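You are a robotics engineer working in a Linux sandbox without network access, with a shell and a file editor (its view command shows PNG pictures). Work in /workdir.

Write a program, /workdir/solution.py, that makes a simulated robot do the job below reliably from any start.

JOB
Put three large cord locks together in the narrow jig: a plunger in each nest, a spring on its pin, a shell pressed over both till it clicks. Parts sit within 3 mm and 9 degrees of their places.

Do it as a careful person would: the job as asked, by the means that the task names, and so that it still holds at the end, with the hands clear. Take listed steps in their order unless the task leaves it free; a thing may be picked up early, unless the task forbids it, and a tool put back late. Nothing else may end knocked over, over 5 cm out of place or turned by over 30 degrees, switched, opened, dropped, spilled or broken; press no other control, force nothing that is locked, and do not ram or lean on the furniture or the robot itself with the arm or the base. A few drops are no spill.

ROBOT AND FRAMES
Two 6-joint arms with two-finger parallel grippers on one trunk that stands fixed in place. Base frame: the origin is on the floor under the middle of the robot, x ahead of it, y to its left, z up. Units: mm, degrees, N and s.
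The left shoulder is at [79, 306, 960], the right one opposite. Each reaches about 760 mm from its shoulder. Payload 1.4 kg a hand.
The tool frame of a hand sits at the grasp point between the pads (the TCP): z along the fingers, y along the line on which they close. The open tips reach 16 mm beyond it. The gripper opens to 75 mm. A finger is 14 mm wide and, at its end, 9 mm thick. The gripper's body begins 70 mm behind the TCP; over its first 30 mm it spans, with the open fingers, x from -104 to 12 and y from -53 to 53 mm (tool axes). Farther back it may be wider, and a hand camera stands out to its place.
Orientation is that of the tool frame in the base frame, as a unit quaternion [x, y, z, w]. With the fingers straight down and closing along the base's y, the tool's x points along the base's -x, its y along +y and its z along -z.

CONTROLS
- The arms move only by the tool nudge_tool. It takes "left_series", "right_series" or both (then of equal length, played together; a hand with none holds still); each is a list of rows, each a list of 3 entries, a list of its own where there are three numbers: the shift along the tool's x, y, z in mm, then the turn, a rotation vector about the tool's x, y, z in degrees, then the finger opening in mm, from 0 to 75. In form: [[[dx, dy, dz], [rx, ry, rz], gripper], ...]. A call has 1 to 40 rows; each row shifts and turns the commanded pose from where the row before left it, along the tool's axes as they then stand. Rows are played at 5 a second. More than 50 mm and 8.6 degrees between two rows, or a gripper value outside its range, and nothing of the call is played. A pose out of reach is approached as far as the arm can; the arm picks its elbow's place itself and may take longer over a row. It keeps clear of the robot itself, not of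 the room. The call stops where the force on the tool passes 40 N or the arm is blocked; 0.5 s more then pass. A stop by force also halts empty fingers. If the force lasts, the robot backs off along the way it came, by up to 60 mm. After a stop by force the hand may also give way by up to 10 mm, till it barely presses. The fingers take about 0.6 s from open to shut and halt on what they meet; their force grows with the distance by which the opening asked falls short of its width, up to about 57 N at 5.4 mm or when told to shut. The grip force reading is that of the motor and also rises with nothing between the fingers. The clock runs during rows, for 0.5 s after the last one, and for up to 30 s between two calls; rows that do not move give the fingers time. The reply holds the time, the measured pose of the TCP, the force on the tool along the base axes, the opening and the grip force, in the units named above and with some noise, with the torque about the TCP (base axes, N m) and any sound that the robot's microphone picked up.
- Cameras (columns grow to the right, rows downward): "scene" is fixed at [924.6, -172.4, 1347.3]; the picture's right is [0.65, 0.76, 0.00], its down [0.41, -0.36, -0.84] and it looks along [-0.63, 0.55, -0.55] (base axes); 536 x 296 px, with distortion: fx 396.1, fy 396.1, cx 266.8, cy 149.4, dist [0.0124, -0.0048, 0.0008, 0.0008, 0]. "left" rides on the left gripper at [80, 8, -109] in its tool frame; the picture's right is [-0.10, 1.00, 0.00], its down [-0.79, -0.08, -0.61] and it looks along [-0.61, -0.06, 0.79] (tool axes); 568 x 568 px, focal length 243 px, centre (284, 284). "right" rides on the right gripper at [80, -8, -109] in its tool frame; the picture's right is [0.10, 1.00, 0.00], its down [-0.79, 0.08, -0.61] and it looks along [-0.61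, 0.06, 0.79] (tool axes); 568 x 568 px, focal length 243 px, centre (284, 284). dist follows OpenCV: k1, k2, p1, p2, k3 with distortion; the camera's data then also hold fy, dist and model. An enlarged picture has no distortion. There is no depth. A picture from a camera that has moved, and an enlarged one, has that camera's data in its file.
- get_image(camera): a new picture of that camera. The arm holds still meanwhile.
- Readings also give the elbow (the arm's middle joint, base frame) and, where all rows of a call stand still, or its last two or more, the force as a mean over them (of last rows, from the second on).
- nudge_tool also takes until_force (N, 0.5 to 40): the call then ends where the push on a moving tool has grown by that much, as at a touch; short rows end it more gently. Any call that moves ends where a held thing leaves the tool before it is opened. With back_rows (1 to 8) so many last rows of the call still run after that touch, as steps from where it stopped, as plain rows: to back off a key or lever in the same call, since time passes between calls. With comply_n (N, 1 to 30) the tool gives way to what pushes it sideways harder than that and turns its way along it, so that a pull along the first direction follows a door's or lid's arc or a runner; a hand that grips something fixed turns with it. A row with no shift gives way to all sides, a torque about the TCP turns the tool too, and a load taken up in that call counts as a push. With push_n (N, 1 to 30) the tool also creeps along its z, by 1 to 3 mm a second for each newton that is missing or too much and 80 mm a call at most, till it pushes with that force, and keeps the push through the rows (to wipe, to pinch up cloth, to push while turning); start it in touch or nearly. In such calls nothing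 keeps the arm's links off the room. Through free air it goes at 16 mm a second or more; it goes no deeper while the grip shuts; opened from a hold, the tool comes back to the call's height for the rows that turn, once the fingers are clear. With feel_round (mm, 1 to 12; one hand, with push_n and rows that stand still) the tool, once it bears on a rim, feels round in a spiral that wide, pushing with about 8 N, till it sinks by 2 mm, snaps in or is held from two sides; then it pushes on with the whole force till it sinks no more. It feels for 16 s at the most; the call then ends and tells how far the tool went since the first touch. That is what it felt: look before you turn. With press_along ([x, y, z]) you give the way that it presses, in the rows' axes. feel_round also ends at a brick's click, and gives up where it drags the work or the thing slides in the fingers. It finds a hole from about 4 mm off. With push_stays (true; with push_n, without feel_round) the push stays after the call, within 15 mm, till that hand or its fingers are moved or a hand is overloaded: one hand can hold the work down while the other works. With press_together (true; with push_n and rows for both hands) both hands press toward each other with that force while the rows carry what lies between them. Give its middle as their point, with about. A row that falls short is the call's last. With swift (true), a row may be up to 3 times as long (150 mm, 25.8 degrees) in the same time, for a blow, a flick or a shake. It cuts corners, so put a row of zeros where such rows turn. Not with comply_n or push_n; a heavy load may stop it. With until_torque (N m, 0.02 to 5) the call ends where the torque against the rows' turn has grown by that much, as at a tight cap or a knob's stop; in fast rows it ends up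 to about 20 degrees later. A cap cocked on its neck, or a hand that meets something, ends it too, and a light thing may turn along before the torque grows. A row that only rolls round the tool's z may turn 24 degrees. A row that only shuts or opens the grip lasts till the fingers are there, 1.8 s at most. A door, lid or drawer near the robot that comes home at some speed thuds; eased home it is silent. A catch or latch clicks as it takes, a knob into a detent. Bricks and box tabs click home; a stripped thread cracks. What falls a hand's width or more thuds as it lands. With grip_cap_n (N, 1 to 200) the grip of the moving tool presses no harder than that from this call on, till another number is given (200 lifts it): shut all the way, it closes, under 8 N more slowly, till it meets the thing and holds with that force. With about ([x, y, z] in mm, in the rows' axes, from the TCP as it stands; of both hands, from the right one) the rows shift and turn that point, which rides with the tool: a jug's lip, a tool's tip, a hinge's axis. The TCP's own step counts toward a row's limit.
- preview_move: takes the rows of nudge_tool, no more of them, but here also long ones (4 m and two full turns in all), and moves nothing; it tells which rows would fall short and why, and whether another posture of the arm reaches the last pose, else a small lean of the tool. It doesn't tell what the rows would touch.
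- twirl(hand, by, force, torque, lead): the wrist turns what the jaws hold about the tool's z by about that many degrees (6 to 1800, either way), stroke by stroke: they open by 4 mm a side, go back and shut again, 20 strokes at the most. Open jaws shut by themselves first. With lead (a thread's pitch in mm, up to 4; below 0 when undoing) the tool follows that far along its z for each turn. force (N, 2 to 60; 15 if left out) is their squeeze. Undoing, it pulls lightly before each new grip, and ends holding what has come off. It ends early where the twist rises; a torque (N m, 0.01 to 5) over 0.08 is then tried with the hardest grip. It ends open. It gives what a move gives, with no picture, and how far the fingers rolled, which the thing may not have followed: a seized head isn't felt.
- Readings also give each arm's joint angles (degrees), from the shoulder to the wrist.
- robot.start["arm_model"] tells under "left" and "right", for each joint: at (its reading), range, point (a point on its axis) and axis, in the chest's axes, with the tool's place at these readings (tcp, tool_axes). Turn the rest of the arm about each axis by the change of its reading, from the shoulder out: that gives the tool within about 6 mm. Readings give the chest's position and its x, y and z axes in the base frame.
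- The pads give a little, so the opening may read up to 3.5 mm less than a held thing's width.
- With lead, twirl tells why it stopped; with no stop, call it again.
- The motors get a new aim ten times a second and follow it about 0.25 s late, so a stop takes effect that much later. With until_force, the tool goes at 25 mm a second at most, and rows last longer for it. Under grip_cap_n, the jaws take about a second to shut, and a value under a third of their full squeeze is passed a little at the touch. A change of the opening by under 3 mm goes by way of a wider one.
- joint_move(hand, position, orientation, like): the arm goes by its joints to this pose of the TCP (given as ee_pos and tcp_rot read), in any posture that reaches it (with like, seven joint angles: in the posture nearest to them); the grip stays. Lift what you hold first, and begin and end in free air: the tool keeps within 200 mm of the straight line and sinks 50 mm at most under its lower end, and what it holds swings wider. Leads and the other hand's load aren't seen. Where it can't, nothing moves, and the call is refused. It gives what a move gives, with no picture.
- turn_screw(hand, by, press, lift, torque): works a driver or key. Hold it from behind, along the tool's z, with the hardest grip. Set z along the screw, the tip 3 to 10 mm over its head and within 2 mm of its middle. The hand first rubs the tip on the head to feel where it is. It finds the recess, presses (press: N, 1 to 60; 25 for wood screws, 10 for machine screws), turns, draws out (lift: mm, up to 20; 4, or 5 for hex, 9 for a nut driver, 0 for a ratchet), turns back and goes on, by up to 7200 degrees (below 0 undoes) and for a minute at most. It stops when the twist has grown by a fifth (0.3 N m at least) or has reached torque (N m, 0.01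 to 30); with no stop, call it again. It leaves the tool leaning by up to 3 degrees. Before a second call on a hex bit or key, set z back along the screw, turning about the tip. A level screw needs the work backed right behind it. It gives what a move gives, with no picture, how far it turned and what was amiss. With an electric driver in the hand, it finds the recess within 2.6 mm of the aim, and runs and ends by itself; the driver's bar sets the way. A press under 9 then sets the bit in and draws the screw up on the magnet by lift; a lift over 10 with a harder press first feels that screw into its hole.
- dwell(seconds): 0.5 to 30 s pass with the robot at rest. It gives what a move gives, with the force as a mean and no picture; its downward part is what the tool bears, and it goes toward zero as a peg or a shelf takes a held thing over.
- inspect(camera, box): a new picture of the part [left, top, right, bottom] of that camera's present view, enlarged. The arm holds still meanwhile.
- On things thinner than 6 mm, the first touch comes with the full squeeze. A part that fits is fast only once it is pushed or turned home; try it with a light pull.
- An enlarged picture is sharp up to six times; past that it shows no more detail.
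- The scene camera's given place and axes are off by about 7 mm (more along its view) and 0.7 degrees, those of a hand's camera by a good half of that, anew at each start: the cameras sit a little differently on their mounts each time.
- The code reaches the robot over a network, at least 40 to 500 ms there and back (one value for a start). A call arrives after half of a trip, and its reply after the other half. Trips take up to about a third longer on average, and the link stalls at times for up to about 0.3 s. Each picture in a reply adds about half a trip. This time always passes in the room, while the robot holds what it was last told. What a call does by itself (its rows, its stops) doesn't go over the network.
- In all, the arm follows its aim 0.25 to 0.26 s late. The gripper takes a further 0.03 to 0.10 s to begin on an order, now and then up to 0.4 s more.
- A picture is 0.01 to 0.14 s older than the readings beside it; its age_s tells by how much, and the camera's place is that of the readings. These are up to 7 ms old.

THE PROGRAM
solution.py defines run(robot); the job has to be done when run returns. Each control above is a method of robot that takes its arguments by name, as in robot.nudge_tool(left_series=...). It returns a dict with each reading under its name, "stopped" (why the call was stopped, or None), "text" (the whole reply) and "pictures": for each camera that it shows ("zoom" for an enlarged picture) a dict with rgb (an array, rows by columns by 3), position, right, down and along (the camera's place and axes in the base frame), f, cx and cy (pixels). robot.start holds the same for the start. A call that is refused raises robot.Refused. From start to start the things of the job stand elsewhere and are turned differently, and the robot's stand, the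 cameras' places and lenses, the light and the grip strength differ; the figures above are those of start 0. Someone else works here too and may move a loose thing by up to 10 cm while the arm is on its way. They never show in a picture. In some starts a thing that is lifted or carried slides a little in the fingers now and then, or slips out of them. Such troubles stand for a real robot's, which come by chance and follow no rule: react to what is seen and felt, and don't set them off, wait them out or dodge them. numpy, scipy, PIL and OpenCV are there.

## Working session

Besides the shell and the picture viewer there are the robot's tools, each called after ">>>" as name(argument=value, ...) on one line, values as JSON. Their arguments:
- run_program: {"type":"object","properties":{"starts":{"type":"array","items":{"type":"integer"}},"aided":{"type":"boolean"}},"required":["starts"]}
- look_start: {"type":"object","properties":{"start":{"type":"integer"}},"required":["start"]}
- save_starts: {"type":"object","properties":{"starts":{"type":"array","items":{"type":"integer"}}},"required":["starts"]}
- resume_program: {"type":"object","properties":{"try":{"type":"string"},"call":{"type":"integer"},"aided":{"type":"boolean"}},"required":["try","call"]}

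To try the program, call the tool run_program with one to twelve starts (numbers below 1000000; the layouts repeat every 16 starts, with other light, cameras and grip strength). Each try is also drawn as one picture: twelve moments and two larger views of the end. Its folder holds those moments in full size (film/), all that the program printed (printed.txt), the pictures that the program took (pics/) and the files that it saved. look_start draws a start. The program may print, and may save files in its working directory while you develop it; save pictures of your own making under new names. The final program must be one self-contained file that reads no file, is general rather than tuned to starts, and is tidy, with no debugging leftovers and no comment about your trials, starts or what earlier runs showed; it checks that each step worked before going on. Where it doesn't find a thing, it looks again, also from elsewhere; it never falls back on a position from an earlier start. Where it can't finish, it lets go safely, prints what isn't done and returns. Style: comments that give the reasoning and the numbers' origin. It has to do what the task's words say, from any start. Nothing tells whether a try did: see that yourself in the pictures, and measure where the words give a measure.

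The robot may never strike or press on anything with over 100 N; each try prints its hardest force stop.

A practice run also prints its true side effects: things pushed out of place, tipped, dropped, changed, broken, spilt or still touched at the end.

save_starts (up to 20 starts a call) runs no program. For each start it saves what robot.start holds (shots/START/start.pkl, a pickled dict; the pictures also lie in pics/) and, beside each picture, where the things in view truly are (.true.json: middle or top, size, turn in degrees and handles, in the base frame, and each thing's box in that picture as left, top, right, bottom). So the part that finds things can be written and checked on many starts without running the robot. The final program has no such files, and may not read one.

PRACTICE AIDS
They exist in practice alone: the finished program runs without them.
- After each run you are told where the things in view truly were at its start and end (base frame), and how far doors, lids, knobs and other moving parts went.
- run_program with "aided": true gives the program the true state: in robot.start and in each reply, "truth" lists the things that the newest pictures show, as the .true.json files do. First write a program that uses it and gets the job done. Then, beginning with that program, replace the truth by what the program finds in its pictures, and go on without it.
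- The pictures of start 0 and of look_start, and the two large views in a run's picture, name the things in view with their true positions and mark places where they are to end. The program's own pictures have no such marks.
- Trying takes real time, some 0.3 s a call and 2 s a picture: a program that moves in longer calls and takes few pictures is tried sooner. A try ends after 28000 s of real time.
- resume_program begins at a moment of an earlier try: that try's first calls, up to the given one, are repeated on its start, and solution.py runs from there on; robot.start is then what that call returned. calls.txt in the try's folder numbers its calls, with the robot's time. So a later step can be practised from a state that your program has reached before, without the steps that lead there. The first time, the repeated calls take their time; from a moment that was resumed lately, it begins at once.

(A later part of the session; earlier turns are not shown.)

```bash
cd /workdir; ls dev; wc -l dev/p*.py; cat dev/mk.sh; cat dev/p0*.py dev/p1_geom.py dev/p2_shape.py
```

```text
c1.pkl
c2.pkl
c4.pkl
c5.pkl
c7.pkl
cal1.py
cal2.py
cal3.py
cal4.py
cal5.py
cal6.py
cal7.py
e1.py
e2.py
e3.py
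e4.py
e4b.py
e4base.py
e5.py
e6.py
e7.py
env.py
jigs.pkl
lib0.py
mk.sh
mont.py
old
old2
p1_geom.py
p2_shape.py
p3_models.py
p4_fit.py
p5_kin.py
p6_arm.py
p7_space.py
p8_find.py
p9_bench.py
t1.py
t10.py
t11.py
t12.py
t13.py
t14.py
t2.py
t20.py
t21.py
t22.py
t23.py
t24.py
t3.py
t4.py
t5.py
t6.py
t7.py
t8.py
t9.py
tools.py
x_bot.py
x_bot_down.py
x_exp.py
x_rec.py
   92 dev/p1_geom.py
   80 dev/p2_shape.py
  181 dev/p3_models.py
  315 dev/p4_fit.py
   96 dev/p5_kin.py
  204 dev/p6_arm.py
  120 dev/p7_space.py
   68 dev/p8_find.py
   54 dev/p9_bench.py
 1210 total
#!/bin/bash
# usage: mk.sh eN.py  -> experiment build ; mk.sh -> final build
cd /workdir/dev
if [ -n "$1" ]; then cat p[0-9]*_*.py x_rec.py x_exp.py "$@" > ../solution.py; else cat p[0-9]*_*.py > ../solution.py; fi
python -m py_compile ../solution.py
import copy
import functools

import cv2
import numpy as np
from scipy.linalg import block_diag
from scipy.spatial import ConvexHull
from scipy.spatial.transform import Rotation

# ----------------------------------------------------------------------------
# Geometry. Poses are 4 x 4 matrices, lengths mm, angles radians unless named deg.
# ----------------------------------------------------------------------------
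X, Y, Z = np.eye(3)
DEG = np.pi / 180


def norm(v):
    return float(np.linalg.norm(v))


def unit(v):
    v = np.asarray(v, float)
    return v / np.maximum(np.linalg.norm(v, axis=-1, keepdims=True), 1e-12)


def rot(v):
    """Rotation matrix of a rotation vector."""
    return cv2.Rodrigues(np.array(v, float))[0]


def rotvec(R):
    return Rotation.from_matrix(R).as_rotvec()


def pose(R=None, p=(0, 0, 0)):
    T = np.eye(4)
    if R is not None:
        T[:3, :3] = R
    T[:3, 3] = p
    return T


def shift(*p):
    return pose(None, p[0] if len(p) == 1 else p)


def inv(T):
    return pose(T[:3, :3].T, -T[:3, :3].T @ T[:3, 3])


def apply(T, points):
    return np.asarray(points, float) @ T[:3, :3].T + T[:3, 3]


def nudged(T, d):
    """T shifted by d[:3] and turned about its own origin by d[3:], in the outer axes."""
    return pose(rot(d[3:]) @ T[:3, :3], T[:3, 3] + d[:3])


def gap(A, B):
    """The d for which nudged(B, d) is A."""
    return np.r_[A[:3, 3] - B[:3, 3], rotvec(A[:3, :3] @ B[:3, :3].T)]


def screw(axis, point, by):
    R = rot(axis * by)
    return pose(R, point - R @ point)


def skew(v):
    return np.array([[0, -v[2], v[1]], [v[2], 0, -v[0]], [-v[1], v[0], 0.0]])


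def angle(a, b):
    return float(np.arccos(np.clip(unit(a) @ unit(b), -1, 1)))


def swing(a, b):
    """The least rotation that takes direction a to direction b."""
    return rot(unit(np.cross(a, b)) * angle(a, b))


def heading(v):
    return float(np.arctan2(v[1], v[0]))


def box(x, y, z):
    """Corners of a box; each side is a (low, high) pair or a half width."""
    sides = [s if np.ndim(s) else (-s, s) for s in (x, y, z)]
    return np.array([[a, b, c] for a in sides[0] for b in sides[1] for c in sides[2]], float)


class Shape:
    """What a thing looks like: its edges, and the convex solids that can hide edges."""

    def __init__(self):
        self.edges = np.zeros((0, 4, 3))      # two ends and the normals of the two faces
        self.sharp = np.zeros(0, bool)        # seen also where both faces look at the camera
        self.bright = np.zeros(0, bool)       # as an outline, brighter than what is behind it
        self.owner = np.zeros(0, int)         # the solid that cannot hide this edge
        self.solids = []
        self.cuts = []                        # boxes cut out of the first solid's edges
        self.corners = np.zeros((0, 3))

    def _add(self, edges, sharp, bright, owner):
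        n = len(edges)
        self.edges = np.concatenate([self.edges, edges])
        self.sharp = np.r_[self.sharp, np.broadcast_to(sharp, n)]
        self.bright = np.r_[self.bright, np.full(n, bright)]
        self.owner = np.r_[self.owner, np.full(n, owner)]

    def solid(self, points, edges=True, hides=True, crease=50, bright=False):
        points = np.asarray(points, float)
        hull = ConvexHull(points)
        self.corners = np.r_[self.corners, points[hull.vertices]]
        if hides:
            self.solids.append(np.unique(hull.equations.round(5), axis=0))
        if edges:
            face, side = np.nonzero(hull.neighbors > np.arange(len(hull.neighbors))[:, None])
            n0, n1 = hull.equations[face, :3], hull.equations[hull.neighbors[face, side], :3]
            ends = [points[hull.simplices[face, (side + k) % 3]] for k in (1, 2)]
            cos = (n0 * n1).sum(1)
            real = cos < 0.99999
            self._add(np.stack([*ends, n0, n1], 1)[real], cos[real] < np.cos(crease * DEG),
                      bright, len(self.solids) - 1 if hides else -1)
        return self

    def line(self, points, facing, owner=-1):
        """A sharp edge along a polyline, seen from the side that `facing` points to."""
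        p = np.asarray(points, float)
        n = np.broadcast_to(unit(facing), p[1:].shape)
        self._add(np.stack([p[:-1], p[1:], n, n], 1), True, False, owner)
        return self

    def probe(self, *args):
        return Probe(*args)

    def hides(self, points, eye, margin=-0.15, owner=None):
        """Which points lie behind or inside a solid (grown by margin), seen from eye."""
        hidden = np.zeros(len(points), bool)
        for k, planes in enumerate(self.solids):
            at_point = points @ planes[:, :3].T + planes[:, 3] - margin
            at_eye = planes[:, :3] @ eye + planes[:, 3] - margin
            with np.errstate(divide='ignore', invalid='ignore'):
                t = at_point / (at_point - at_eye)
            enter = np.where(at_point > 0, np.where(at_eye > 0, 2, t), 0).max(1)
            leave = np.where((at_point <= 0) & (at_eye > 0), t, 1).min(1)
            hidden |= (enter < leave) & (True if owner is None else owner != k)
        return hidden

    def samples(self, eye, step):
        """Points on the edges seen from eye, with directions and outward normals (or zeros)."""
        a, b, n0, n1 = self.edges.transpose(1, 0, 2)
        sight = unit(eye - (a + b) / 2)
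        f0, f1 = (n0 * sight).sum(1), (n1 * sight).sum(1)
        outline = f0 * f1 < 0
        # A crease next to a face that is seen nearly edge-on cannot be told from the outline.
        seen = outline | (self.sharp & (np.minimum(f0, f1) > 0.12))
        a, d = a[seen], (b - a)[seen]
        ends = np.cumsum(np.linalg.norm(np.cross(d, sight[seen]), axis=1))
        at = np.arange(step / 2, ends[-1] if len(ends) else 0, step)
        i = np.searchsorted(ends, at)
        starts = np.r_[0, ends][i]
        points = a[i] + d[i] * ((at - starts) / (ends[i] - starts))[:, None]
        out = ((n0 + n1) * (outline & self.bright)[:, None])[seen][i]
        owner = self.owner[seen][i]
        keep = ~self.hides(points, eye, owner=owner)
        for low, high in self.cuts:
            keep &= ~((points > low) & (points < high)).all(1)
        return points[keep], unit(d[i])[keep], out[keep]

cat: 'dev/p0*.py': No such file or directory
```

```bash
cd /workdir; cat dev/p3_models.py dev/p4_fit.py
```

```text
# ----------------------------------------------------------------------------
# The things. All sizes were measured from enlarged pictures.
# A part's frame: origin in its middle, x along its length, z up as it sits in the jig.
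# The jig's and the board's: origin on the table, x along the length.
# ----------------------------------------------------------------------------
TABLE = 740.0
NEST_PITCH, NEST_FLOOR, NEST_RIM = 68.5, 16.8, 24.1
BOARD_TOP = 9.0
PLUNGER_HALF = np.array([15.33, 3.12, 11.4])
SHELL_HALF = np.array([20.83, 6.48, 14.04])
SPRING_HALF = np.array([2.6, 2.6, 8.4])
NOTCH_FLOOR, PIN_TIP = 3.34, 12.95
FINGER_TIP = 16.0


def rectangle(a, b, z, x=0.0):
    return [[x - a, -b, z], [x + a, -b, z], [x + a, b, z], [x - a, b, z], [x - a, -b, z]]


def oval(a, b, power, y, count=40):
    t = (np.arange(count) + 0.5) * 2 * np.pi / count
    r = (np.abs(np.cos(t)) ** power + np.abs(np.sin(t)) ** power) ** (-1 / power)
    return np.c_[a * r * np.cos(t), np.full(count, y), b * r * np.sin(t)]


def hole(x, y, z, radius):
    t = np.linspace(0, 2 * np.pi, 17)
    return np.c_[x + radius * np.cos(t), np.full(17, y), z + radius * np.sin(t)]


def disc(radius, z, count=12, x=0.0, y=0.0):
    t = np.arange(count) * 2 * np.pi / count
    return np.c_[x + radius * np.cos(t), y + radius * np.sin(t), np.full(count, z)]


def jig_shape(detail=True):
    shape = Shape().solid(box(105.1, 26.0, (0, NEST_FLOOR)))
    # The foot of the bar lies in its own soft shadow, which would pull the fit outward.
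    shape.cuts = [([-106, -27, -1], [106, 27, 0.5])]
    for side in (-1, 1):
        shape.solid(box((side * 105.1, side * 127.4), 12, (0, 3.6)))
    for x in NEST_PITCH * np.arange(-1, 2):
        shape.solid(box((x - 19.65, x + 19.65), 7.18, (NEST_FLOOR, NEST_RIM)), hides=not detail)
        if detail:
            shape.line(rectangle(17.1, 4.94, NEST_RIM, x), Z).line(rectangle(15.8, 3.5, 22.5, x), Z)
            for side in (-1, 1):
                for (a, b), (c, d) in ((((-19.65, 19.65), (3.5, 7.18)), ((-19.65, 19.65), (4.94, 7.18))),
                                       (((15.8, 19.65), (-7.18, 7.18)), ((17.1, 19.65), (-7.18, 7.18)))):
                    shape.solid(np.r_[box(a, b, (NEST_FLOOR, 22.5)), box(c, d, (NEST_FLOOR, NEST_RIM))]
                                * [side, side, 1] + [x, 0, 0], edges=False)
    return shape


# The board's holders as boxes: for shells, springs and plungers.
BOARD_HOLDERS = [((x - a, x + a), (y - b, y + b), (BOARD_TOP, top)) for x in (-75.4, 0, 75.4)
                 for a, y, b, top in ((14.4, 46.5, 3.0, 30.5), (1.2, 2.0, 1.2, 16.5), (18.6, -43.5, 5.7, 14.9))]


def board_shape():
    shape = Shape().solid(box(110, 64, (0.8, BOARD_TOP)))
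    for k, holder in enumerate(BOARD_HOLDERS):
        if k % 3 != 1:
            shape.solid(box(*holder))
    return shape


def plunger_shape():
    a, h, b = PLUNGER_HALF
    notch = 3.36
    shape = Shape().solid(np.concatenate([oval(a - inset, b - inset, 5.2, side * y, 48) for side in (-1, 1)
                                          for y, inset in ((h, 0.58), (h - 0.58, 0))]),
                          crease=180, bright=True, hides=False)
    shape.cuts = [([-notch + 0.1, -5, 10], [notch - 0.1, -1.6, 12]), ([-notch + 0.1, 1.6, 10], [notch - 0.1, 5, 12])]
    shape.solid(box(a - 2, h - 0.1, (2 - b, NOTCH_FLOOR)), edges=False)
    for side in (-1, 1):
        shape.solid(np.r_[box((side * notch, side * 10), h - 0.1, (2 - b, b - 0.4)),
                          box((side * notch, side * (a - 1)), h - 0.1, (4 - b, b - 4))], edges=False)
        y = side * h
        shape.line(hole(-8.71, y, 4.24, 3.83), side * Y).line(hole(8.71, y, 4.24, 3.83), side * Y)
        shape.line([[-notch, y, b - 0.5], [-notch, y, NOTCH_FLOOR], [notch, y, NOTCH_FLOOR],
                    [notch, y, b - 0.5]], side * Y)
        shape.line([[side * notch, 0.5 - h, b], [side * notch, h - 0.5, b]], Z)
    return shape.solid(np.r_[disc(1.37, NOTCH_FLOOR), disc(1.37, 10.9), disc(0.58, PIN_TIP)], crease=180)


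def shell_shape():
    a, h, b = SHELL_HALF
    rings = ((h, 2.94), (5.44, 0.94), (3.48, 0))
    shape = Shape().solid(np.concatenate([oval(a - inset, b - inset, 2.63, side * y)
                                          for side in (-1, 1) for y, inset in rings]), crease=180, bright=True)
    for side in (-1, 1):
        y = side * h
        shape.line(hole(-8.73, y, 0, 3.68), side * Y, 0).line(hole(8.73, y, 0, 3.68), side * Y, 0)
        shape.line([[-0.9, y, -3.55], [0.9, y, -3.55], [0.9, y, 2.6], [-0.9, y, 2.6], [-0.9, y, -3.55]],
                   side * Y, 0)
    return shape


# A finger's cross-sections in the tool frame: z, then its back and front (x), inside and outside (y).
FINGER = np.array([(-50, -63.5, 5.7, 1.9, 24), (-11.3, -28, 5.6, -0.1, 7.7), (FINGER_TIP, -5.6, 5.5, 0, 2.76)])


def finger_shape(width):
    shape = Shape()
    for side in (-1, 1):
        s = [box((back, front), side * (width / 2 + np.array([inner, outer])), (z, z))
             for z, back, front, inner, outer in FINGER]
        shape.solid(np.r_[s[0], s[1]], crease=180).solid(np.r_[s[1], s[2]], crease=180)
    shape.cuts = [([-200, -200, -200], [200, 200, -25]), ([-200, -200, -11.6], [200, 200, -11])]
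    return shape


def hand_shape(width):
    """The fingers with the gripper's body behind them, for what they hide."""
    shape = finger_shape(width)
    for side in (-1, 1):
        shape.solid(box((-70, 8), side * (width / 2 + np.array([0, 27])), (-75, -49)), edges=False)
    return shape.solid(box((-104, 12), 56, (-110, -62)), edges=False).solid(
        box((-80, -8), 36, (-260, -100)), edges=False)


class Coil(Shape):
    """A spring has no outline of its own: it is fitted as a cylinder to the patch of its wires."""

    def probe(self, view, body, *rest):
        return Probe(view.wires(body.T), body, *rest)


def leaflet_shape():
    """An A3 sheet that leans back by 30 degrees on a stand."""
    sheet = [[-210, -96.5, 0], [-210, 55, 264], [210, 55, 264], [210, -96.5, 0], [-210, -96.5, 0]]
    return Shape().solid(np.r_[sheet, box(210, 96.5, (0, 0))], edges=False).line(sheet, [0, -0.87, 0.5], 0)


def block(x, y, z):
    return Shape().solid(box(x, y, z), edges=False)


JIG, JIG_PLAIN, BOARD, LEAFLET = jig_shape(), jig_shape(False), board_shape(), leaflet_shape()
# The jig is screwed to the bench, so the bench's own things are given in the jig's frame:
# the mat, the part of it that belongs to this job, the sideboard and the next work place.
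MAT = (-700, 280), (-320, 400)
WORK = (-310, 280), (-320, 200)
SIDEBOARD = (290, 800), (-97, 900), (0, 306)
NEXT_PLACE = (-700, -315), (-320, 100), (0, 45)
NEXT_LEAFLET = shift(-487, 192, 0)
# The robot's cross bar, in the base frame.
CROSS_BAR = (-165, 165), (-430, 430), (785, 850)


class Kind:
    """A kind of part.

    rests: how it can lie on a level surface, as turns from upright.
    twins: the turns that leave it looking the same.
    grips: the axis that the fingers close along and the point that they aim at.
    squeeze: by how many mm the fingers are asked to shut further than the part is thick.
    seat: the height of its middle over the table when it is in its place.
    """

    def __init__(self, name, shape, half, rests, twins, grips, squeeze, seat):
        self.name, self.shape, self.half, self.grips = name, shape, half, grips
        self.rests = [rot(turn * DEG) for turn in rests]
        self.twins = np.array([pose(R) for R in twins])
        self.squeeze, self.seat = squeeze, seat

    def height(self, R):
        """Of its middle over the surface that it rests on."""
        return float(-(self.shape.corners @ R[2]).min())


HALF_TURN = [np.eye(3), rot(Z * np.pi)]
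PLUNGER = Kind('plunger', plunger_shape(), PLUNGER_HALF, [0 * X, 90 * X, 90 * Y], HALF_TURN,
               [(1, 5.5), (0, 4.0)], 3.0, NEST_FLOOR + PLUNGER_HALF[2] + 0.6)
SPRING = Kind('spring', Coil().solid(np.r_[disc(2.6, -8.4, 24), disc(2.6, 8.4, 24)], hides=False, crease=180,
                                     bright=True), SPRING_HALF, [0 * X, 90 * X],
              [rot(Z * k * 15 * DEG) for k in range(24)],
              [(1, 6.5)], 3.2, PLUNGER.seat + NOTCH_FLOOR + SPRING_HALF[2])
SHELL = Kind('shell', shell_shape(), SHELL_HALF, [0 * X, 90 * X, 180 * X], HALF_TURN,
             [(1, 4.0), (0, 1.5)], 6.0, PLUNGER.seat + 11)
KINDS = PLUNGER, SPRING, SHELL
# ----------------------------------------------------------------------------
# Pictures, and the fit of shapes to the edges in them.
# ----------------------------------------------------------------------------
def spread(mm, deg):
    """Covariance of a pose from its standard deviations."""
    return np.diag(np.r_[np.broadcast_to(mm, 3), np.broadcast_to(deg, 3) * DEG] ** 2)


def round_kernel(radius):
    return cv2.getStructuringElement(cv2.MORPH_ELLIPSE, (2 * max(round(radius), 1) + 1,) * 2)


class Node:
    """A pose, in its parent's frame if it has one, and its covariance (None: it is given)."""

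    def __init__(self, T, shape=None, cov=None, parent=None):
        self.shape, self.parent = shape, parent
        self.reset(T, cov)

    def reset(self, T, cov):
        self.local, self.prior, self.cov, self.prior_cov = T, T, cov, cov

    def loosen(self, mm, deg):
        """Take the last fit as the prior of the next, allowing for so much change."""
        self.reset(self.local, self.cov + spread(mm, deg))

    @property
    def T(self):
        return self.local if self.parent is None else self.parent.T @ self.local

    def lineage(self):
        return [self] + ([] if self.parent is None else self.parent.lineage())

    def levers(self, points, pull):
        """For each free node that carries this one: how its six freedoms act on `pull` at the points."""
        for n in self.lineage():
            if n.cov is not None:
                R = np.eye(3) if n.parent is None else n.parent.T[:3, :3]
                yield n, np.c_[pull @ R, np.cross(points - n.T[:3, 3], pull) @ R]


class View:
    """One picture. `cam` is the Node of the camera's pose (x right, y down, z along)."""

    def __init__(self, picture, cam=None, blockers=()):
        self.rgb = picture['rgb']
        self.f, self.c = picture['f'], np.array([picture['cx'], picture['cy']]) - 0.5
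        self.k1 = picture['dist'][0] if 'dist' in picture else 0.0
        self.size = np.array(self.rgb.shape[1::-1])
        axes = np.c_[picture['right'], picture['down'], picture['along']]
        self.read = pose(Rotation.from_matrix(axes).as_matrix(), picture['position'])
        self.cam = cam or Node(self.read)
        self.blockers = list(blockers)        # nodes that may stand in the way, as the hands do
        self.fields, self.redrawn = {}, {}
        # The square root evens out the grain and brings up the edges of the dark jig.
        self.tone = cv2.GaussianBlur(np.sqrt(self.rgb.astype(np.float32) * 255 + 800), (0, 0), 0.7)

    def frozen(self):
        """This view with the camera taken as given, where it is now."""
        view = copy.copy(self)
        view.cam, view.redrawn = Node(self.cam.T), {}
        return view

    def project(self, points):
        p = apply(inv(self.cam.T), points)
        xy = p[..., :2] / np.maximum(p[..., 2:], 1.0)
        return xy * (1 + self.k1 * (xy ** 2).sum(-1, keepdims=True)) * self.f + self.c

    def rays(self, pixels):
        xy = (np.asarray(pixels, float) - self.c) / self.f
        xy = xy / (1 + self.k1 * (xy ** 2).sum(-1, keepdims=True))
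        return unit(np.concatenate([xy, np.ones_like(xy[..., :1])], -1)) @ self.cam.T[:3, :3].T

    def on_level(self, pixels, z):
        eye, d = self.cam.T[:3, 3], self.rays(pixels)
        return eye + d * ((z - eye[2]) / np.minimum(d[..., 2:], -0.02))

    def scale(self, point):
        """Pixels per mm at a point."""
        return self.f / max(apply(inv(self.cam.T), point)[2], 30.0)

    def inside(self, pixels, border=2):
        return ((pixels > border) & (pixels < self.size - 1 - border)).all(-1)

    def sample(self, image, pixels):
        p = pixels.astype(np.float32)
        return cv2.remap(image, p[..., 0], p[..., 1], cv2.INTER_LINEAR, borderMode=cv2.BORDER_REPLICATE)

    def ripple(self, kernel):
        """Near 1 where light and dark alternate within the kernel, but 0 at a plain edge."""
        depth = (cv2.morphologyEx(self.tone, cv2.MORPH_CLOSE, kernel)
                 - cv2.morphologyEx(self.tone, cv2.MORPH_OPEN, kernel)).mean(2)
        return depth ** 2 / (depth ** 2 + 10.0 ** 2)

    def wires(self, T):
        """This view, redrawn to be bright where wires cross the axis of a spring at T."""
        a, b = self.project(apply(T, [-Z, Z]))
        way, size = round(heading(b - a) / (10 * DEG)) % 18, max(round(self.scale(T[:3, 3])), 2)
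        if (way, size) not in self.redrawn:
            # The kernel is 2 mm long, a little more than the pitch.
            end = np.round(size * np.array([np.cos(way * 10 * DEG), np.sin(way * 10 * DEG)])).astype(int)
            kernel = cv2.line(np.zeros((2 * size + 1,) * 2, np.uint8), (size - end).tolist(),
                              (size + end).tolist(), 1)
            patch = cv2.morphologyEx(self.ripple(kernel), cv2.MORPH_CLOSE, round_kernel(0.7 * size))
            view = self.redrawn[way, size] = copy.copy(self)
            view.tone = np.dstack([cv2.GaussianBlur(patch * 100, (0, 0), 0.5 + 0.12 * size)] * 3)
            view.fields = {}
        return self.redrawn[way, size]

    def edge_field(self, blur):
        """Edge direction (angle doubled, so that both senses agree) times a levelled strength."""
        if blur not in self.fields:
            gx, gy = (cv2.Sobel(self.tone, cv2.CV_32F, *k) / 5.3 for k in ((1, 0), (0, 1)))
            power = (gx * gx + gy * gy).mean(2)
            field = np.dstack([(gx * gx - gy * gy).mean(2), 2 * (gx * gy).mean(2)])
            self.fields[blur] = cv2.GaussianBlur(field / (power + 7.0 ** 2)[..., None], (0, 0), blur)
        return self.fields[blur]

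    def agreement(self, pixels, across, blur):
        """How well rows of pixels lie on edges of the picture that have the normals `across`."""
        field = self.sample(self.edge_field(blur), pixels)
        score = (field[..., 0] * (across[..., 0] ** 2 - across[..., 1] ** 2)
                 + field[..., 1] * 2 * across[..., 0] * across[..., 1])
        return (score * self.inside(pixels)).mean(-1)

    def match(self, points, directions, blur):
        """The same for edge points in space (guess, point, 3) with their directions."""
        uv = self.project(points)
        return self.agreement(uv, unit(self.project(points + directions) - uv)[..., ::-1] * [1, -1], blur)

    def blocked(self, points, others=()):
        hidden = np.zeros(len(points), bool)
        for things, margin in ((others, -0.15), (self.blockers, 0.4)):
            for thing in things:
                back = inv(thing.T)
                hidden |= thing.shape.hides(apply(back, points), apply(back, self.cam.T[:3, 3]), margin)
        return hidden

    def lever(self, points, across):
        """How far points move along `across` in the picture, per mm that they move in space."""
        uv = self.project(points)
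        return np.stack([((self.project(points + 0.01 * e) - uv) * across).sum(1) * 100 for e in (X, Y, Z)], 1)


class Probe:
    """The picture's edge strength across each visible edge point of a body in a view."""

    def __init__(self, view, body, others, reach, step=5.0):
        self.view, self.body = view, body
        eye = view.cam.T[:3, 3]
        step = max(step / view.scale(body.T[:3, 3]), 0.25)
        p, d, out = body.shape.samples(apply(inv(body.T), eye), step)
        p, d, out = apply(body.T, p), d @ body.T[:3, :3].T, out @ body.T[:3, :3].T
        keep = view.inside(view.project(p)) & ((p - eye) @ view.cam.T[:3, 2] > 20)
        self.whole = int(keep.sum())
        keep[keep] = ~view.blocked(p[keep], [o for o in others if o is not body])
        p, d, out = p[keep], d[keep], out[keep]
        self.n, self.points, self.directions = len(p), p, d
        if self.n < 3:
            self.n = 0
            return
        self.uv = view.project(p)
        along = unit(view.project(p + 0.1 * d) - self.uv)
        self.across = along[:, ::-1] * [1, -1]
        self.lever = pull = view.lever(p, self.across)
        self.offsets = np.arange(-reach, reach + 0.1, 0.5 if reach < 8 else 1.0)
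        grid = self.uv[:, None] + self.across[:, None] * self.offsets[None, :, None]
        slope = sum(view.sample(view.tone, grid + s * 0.75 * self.across[:, None] + t * along[:, None]) * s
                    for s in (-1, 1) for t in (-1.5, 0, 1.5)) / 3
        strength = np.linalg.norm(slope, axis=2) / np.sqrt(3)
        side = np.sign(((np.cross(d, unit(p - eye)) * out).sum(1))
                       * (np.cross(d, unit(p - eye)) * pull).sum(1))
        strength[slope.sum(2) * side[:, None] > 0] *= 0.35
        # Only ridges count, each at its own sub-pixel place.
        left, mid, right = strength[:, :-2], strength[:, 1:-1], strength[:, 2:]
        ridge = (mid >= left) & (mid > right)
        fine = 0.5 * (left - right) / np.minimum(left - 2 * mid + right, -1e-6)
        self.places = self.offsets[1:-1] + np.clip(fine, -0.5, 0.5) * (self.offsets[1] - self.offsets[0])
        # Grain gives slopes of 1 to 2 levels; from about 8 on an edge is certain.
        self.weights = np.where(ridge, mid ** 3 / (mid ** 3 + 6.0 ** 3) * (1 + mid / 60), 0.0)

    def seek(self, span):
        """Pull toward the shift of the whole outline, up to span mm, that suits the picture best."""
        reach = min(span * self.view.scale(self.body.T[:3, 3]), 90)
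        step = max(1.5, reach / 22)
        shifts = grid(*[np.arange(-reach, reach + 0.1, step)] * 2)
        pick = np.linspace(0, self.n - 1, min(self.n, 160)).astype(int)
        scores = self.view.agreement(self.uv[pick] + shifts[:, None], self.across[pick], round(step * 0.8))
        # Along a straight edge all shifts score alike: a slight bias keeps the least of them.
        best = shifts[(scores - 0.04 * (shifts ** 2).sum(1) / reach ** 2).argmax()]
        self.pull = lambda moved, blur: (self.across @ best, np.ones(self.n))

    def pull(self, moved, blur):
        """Per point: where the edge is expected, given the points have moved so, and how surely."""
        w = self.weights * np.exp(-0.5 * ((self.places - moved[:, None]) / blur) ** 2)
        total = w.sum(1)
        return (w * self.places).sum(1) / (total + 1e-9), total / (total + 0.25)

    def support(self, blur=1.0):
        """The share of the points that lie on an edge of the picture."""
        return float(np.minimum(self.pull(np.zeros(self.n), blur)[1] * 1.25, 1).mean()) if self.n else 0.0


def free_nodes(pairs):
    return list(dict.fromkeys(n for view, body in pairs for n in view.cam.lineage() + body.lineage()
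                              if n.cov is not None))


def fit(pairs, others=(), blurs=(4, 2, 1), step=5.0, seek=0.0):
    """Move the free nodes till the shapes lie on the pictures' edges. pairs: (view, body).

    Each round probes the pictures anew and pulls every edge point toward the ridges within
    about `blur` pixels. With `seek`, a first round looks for the last outline up to so many mm off.
    Returns the last probes, taken at the result.
    """
    bodies = list(dict.fromkeys([b for _, b in pairs] + list(others)))
    nodes = free_nodes(pairs)
    slot = {n: slice(6 * k, 6 * k + 6) for k, n in enumerate(nodes)}
    size = 6 * len(nodes)
    for turn, blur in enumerate(([2] if seek else []) + list(blurs) if nodes else ()):
        probes = [b.shape.probe(v, b, bodies, 2.5 * blur + 2, step) for v, b in pairs]
        if seek and not turn and probes[-1].n:
            probes[-1].seek(seek)
        probes = [p for p in probes if p.n]
        H0, g0, rows = np.zeros((size, size)), np.zeros(size), []
        for n in nodes:
            H0[slot[n], slot[n]] = np.linalg.inv(n.prior_cov)
            g0[slot[n]] = H0[slot[n], slot[n]] @ gap(n.prior, n.local)
        for p in probes:
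            rows.append(np.zeros((p.n, size)))
            for n, part in (*p.body.levers(p.points, p.lever), *p.view.cam.levers(p.points, -p.lever)):
                rows[-1][:, slot[n]] += part
        d, H = np.zeros(size), H0
        for _ in range(8):
            H, g = H0.copy(), g0.copy()
            for p, J in zip(probes, rows):
                target, sure = p.pull(J @ d, blur)
                # Neighbouring points share their errors: each counts as good to 2 pixels only.
                JW = J.T * (sure / max(2.0, blur) ** 2)
                H += JW @ J
                g += JW @ target
            d = np.linalg.solve(H, g)
        cov = np.linalg.inv(H)
        for n in nodes:
            n.local, n.cov = nudged(n.local, d[slot[n]]), cov[slot[n], slot[n]]
    return [b.shape.probe(v, b, bodies, 4, step) for v, b in pairs]


def observe(sights, others=(), least=0.55):
    """Fit one (view, body, seek) after the other, keeping only those that the pictures bear out.

    Right fits have a support of 0.7 or more, wrong ones 0.5 or less.
    Returns each one's support, 0 if it was not kept, or None if too little of it is in sight.
    """
    others = [*others, *(body for _, body, _ in sights)]
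    kept, before, result = [], [], []
    for view, body, seek in sights:
        if Probe(view, body, others, 2).n < 10:
            result.append(None)
            continue
        pairs = kept + [(view, body)]
        saved = [(n, n.local, n.cov) for n in free_nodes(pairs)]
        after = [p.support() for p in fit(pairs, others, seek=seek)]
        if after[-1] >= least and all(new > old - 0.12 for new, old in zip(after, before)):
            kept, before = pairs, after
            result.append(after[-1])
        else:
            for n, local, cov in saved:
                n.local, n.cov = local, cov
            result.append(0.0)
    return result


def peaks(guesses, scores, apart, count):
    """Indices of the best guesses that differ from each other by more than `apart`."""
    chosen, open_ = [], np.ones(len(scores), bool)
    while len(chosen) < count and open_.any():
        k = int(np.where(open_, scores, -np.inf).argmax())
        chosen.append(k)
        open_ &= (np.abs(guesses - guesses[k]) > apart).any(1)
    return chosen


def grid(*axes):
    return np.stack(np.meshgrid(*axes, indexing='ij'), -1).reshape(-1, len(axes))


def mean_support(probes):
    return sum(p.support() * p.n for p in probes) / max(sum(p.n for p in probes), 1)


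def register(view, mover, bodies, wide_deg, others=(), tries=3):
    """Fit `mover`, which carries the camera, to bodies of known pose if it may be off by so many degrees."""
    start, eye = mover.local, view.cam.T[:3, 3]
    probes = [Probe(view, b, [*bodies, *others], 2, 8.0) for b in bodies]
    if sum(p.n for p in probes) < 20:
        return 0.0
    points, directions = (np.concatenate([getattr(p, k) for p in probes]) for k in ('points', 'directions'))
    pick = np.linspace(0, len(points) - 1, 200).astype(int)
    step = max(3.0 / view.f, wide_deg * DEG / 14)
    pans = np.arange(-wide_deg * DEG, wide_deg * DEG + step / 2, step)
    sight = unit(points.mean(0) - eye)
    side = unit(np.cross(sight, view.cam.T[:3, 0]))
    turns = grid(pans, pans, np.linspace(-1, 1, 7) * wide_deg * DEG) @ [side, np.cross(sight, side), sight]
    R = Rotation.from_rotvec(turns).as_matrix()
    scores = view.match((points[pick] - eye) @ R + eye, directions[pick] @ R, round(step * view.f * 0.8))
    results = []
    for k in peaks(turns, scores, 2.5 * step, tries):
        mover.local = screw(turns[k], eye, 1.0) @ start
        support = mean_support(fit([(view, b) for b in bodies], others, (6, 4, 2, 1), 7.0))
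        results.append((support, mover.local, mover.cov))
    support, mover.local, mover.cov = max(results, key=lambda r: r[0])
    return support
```

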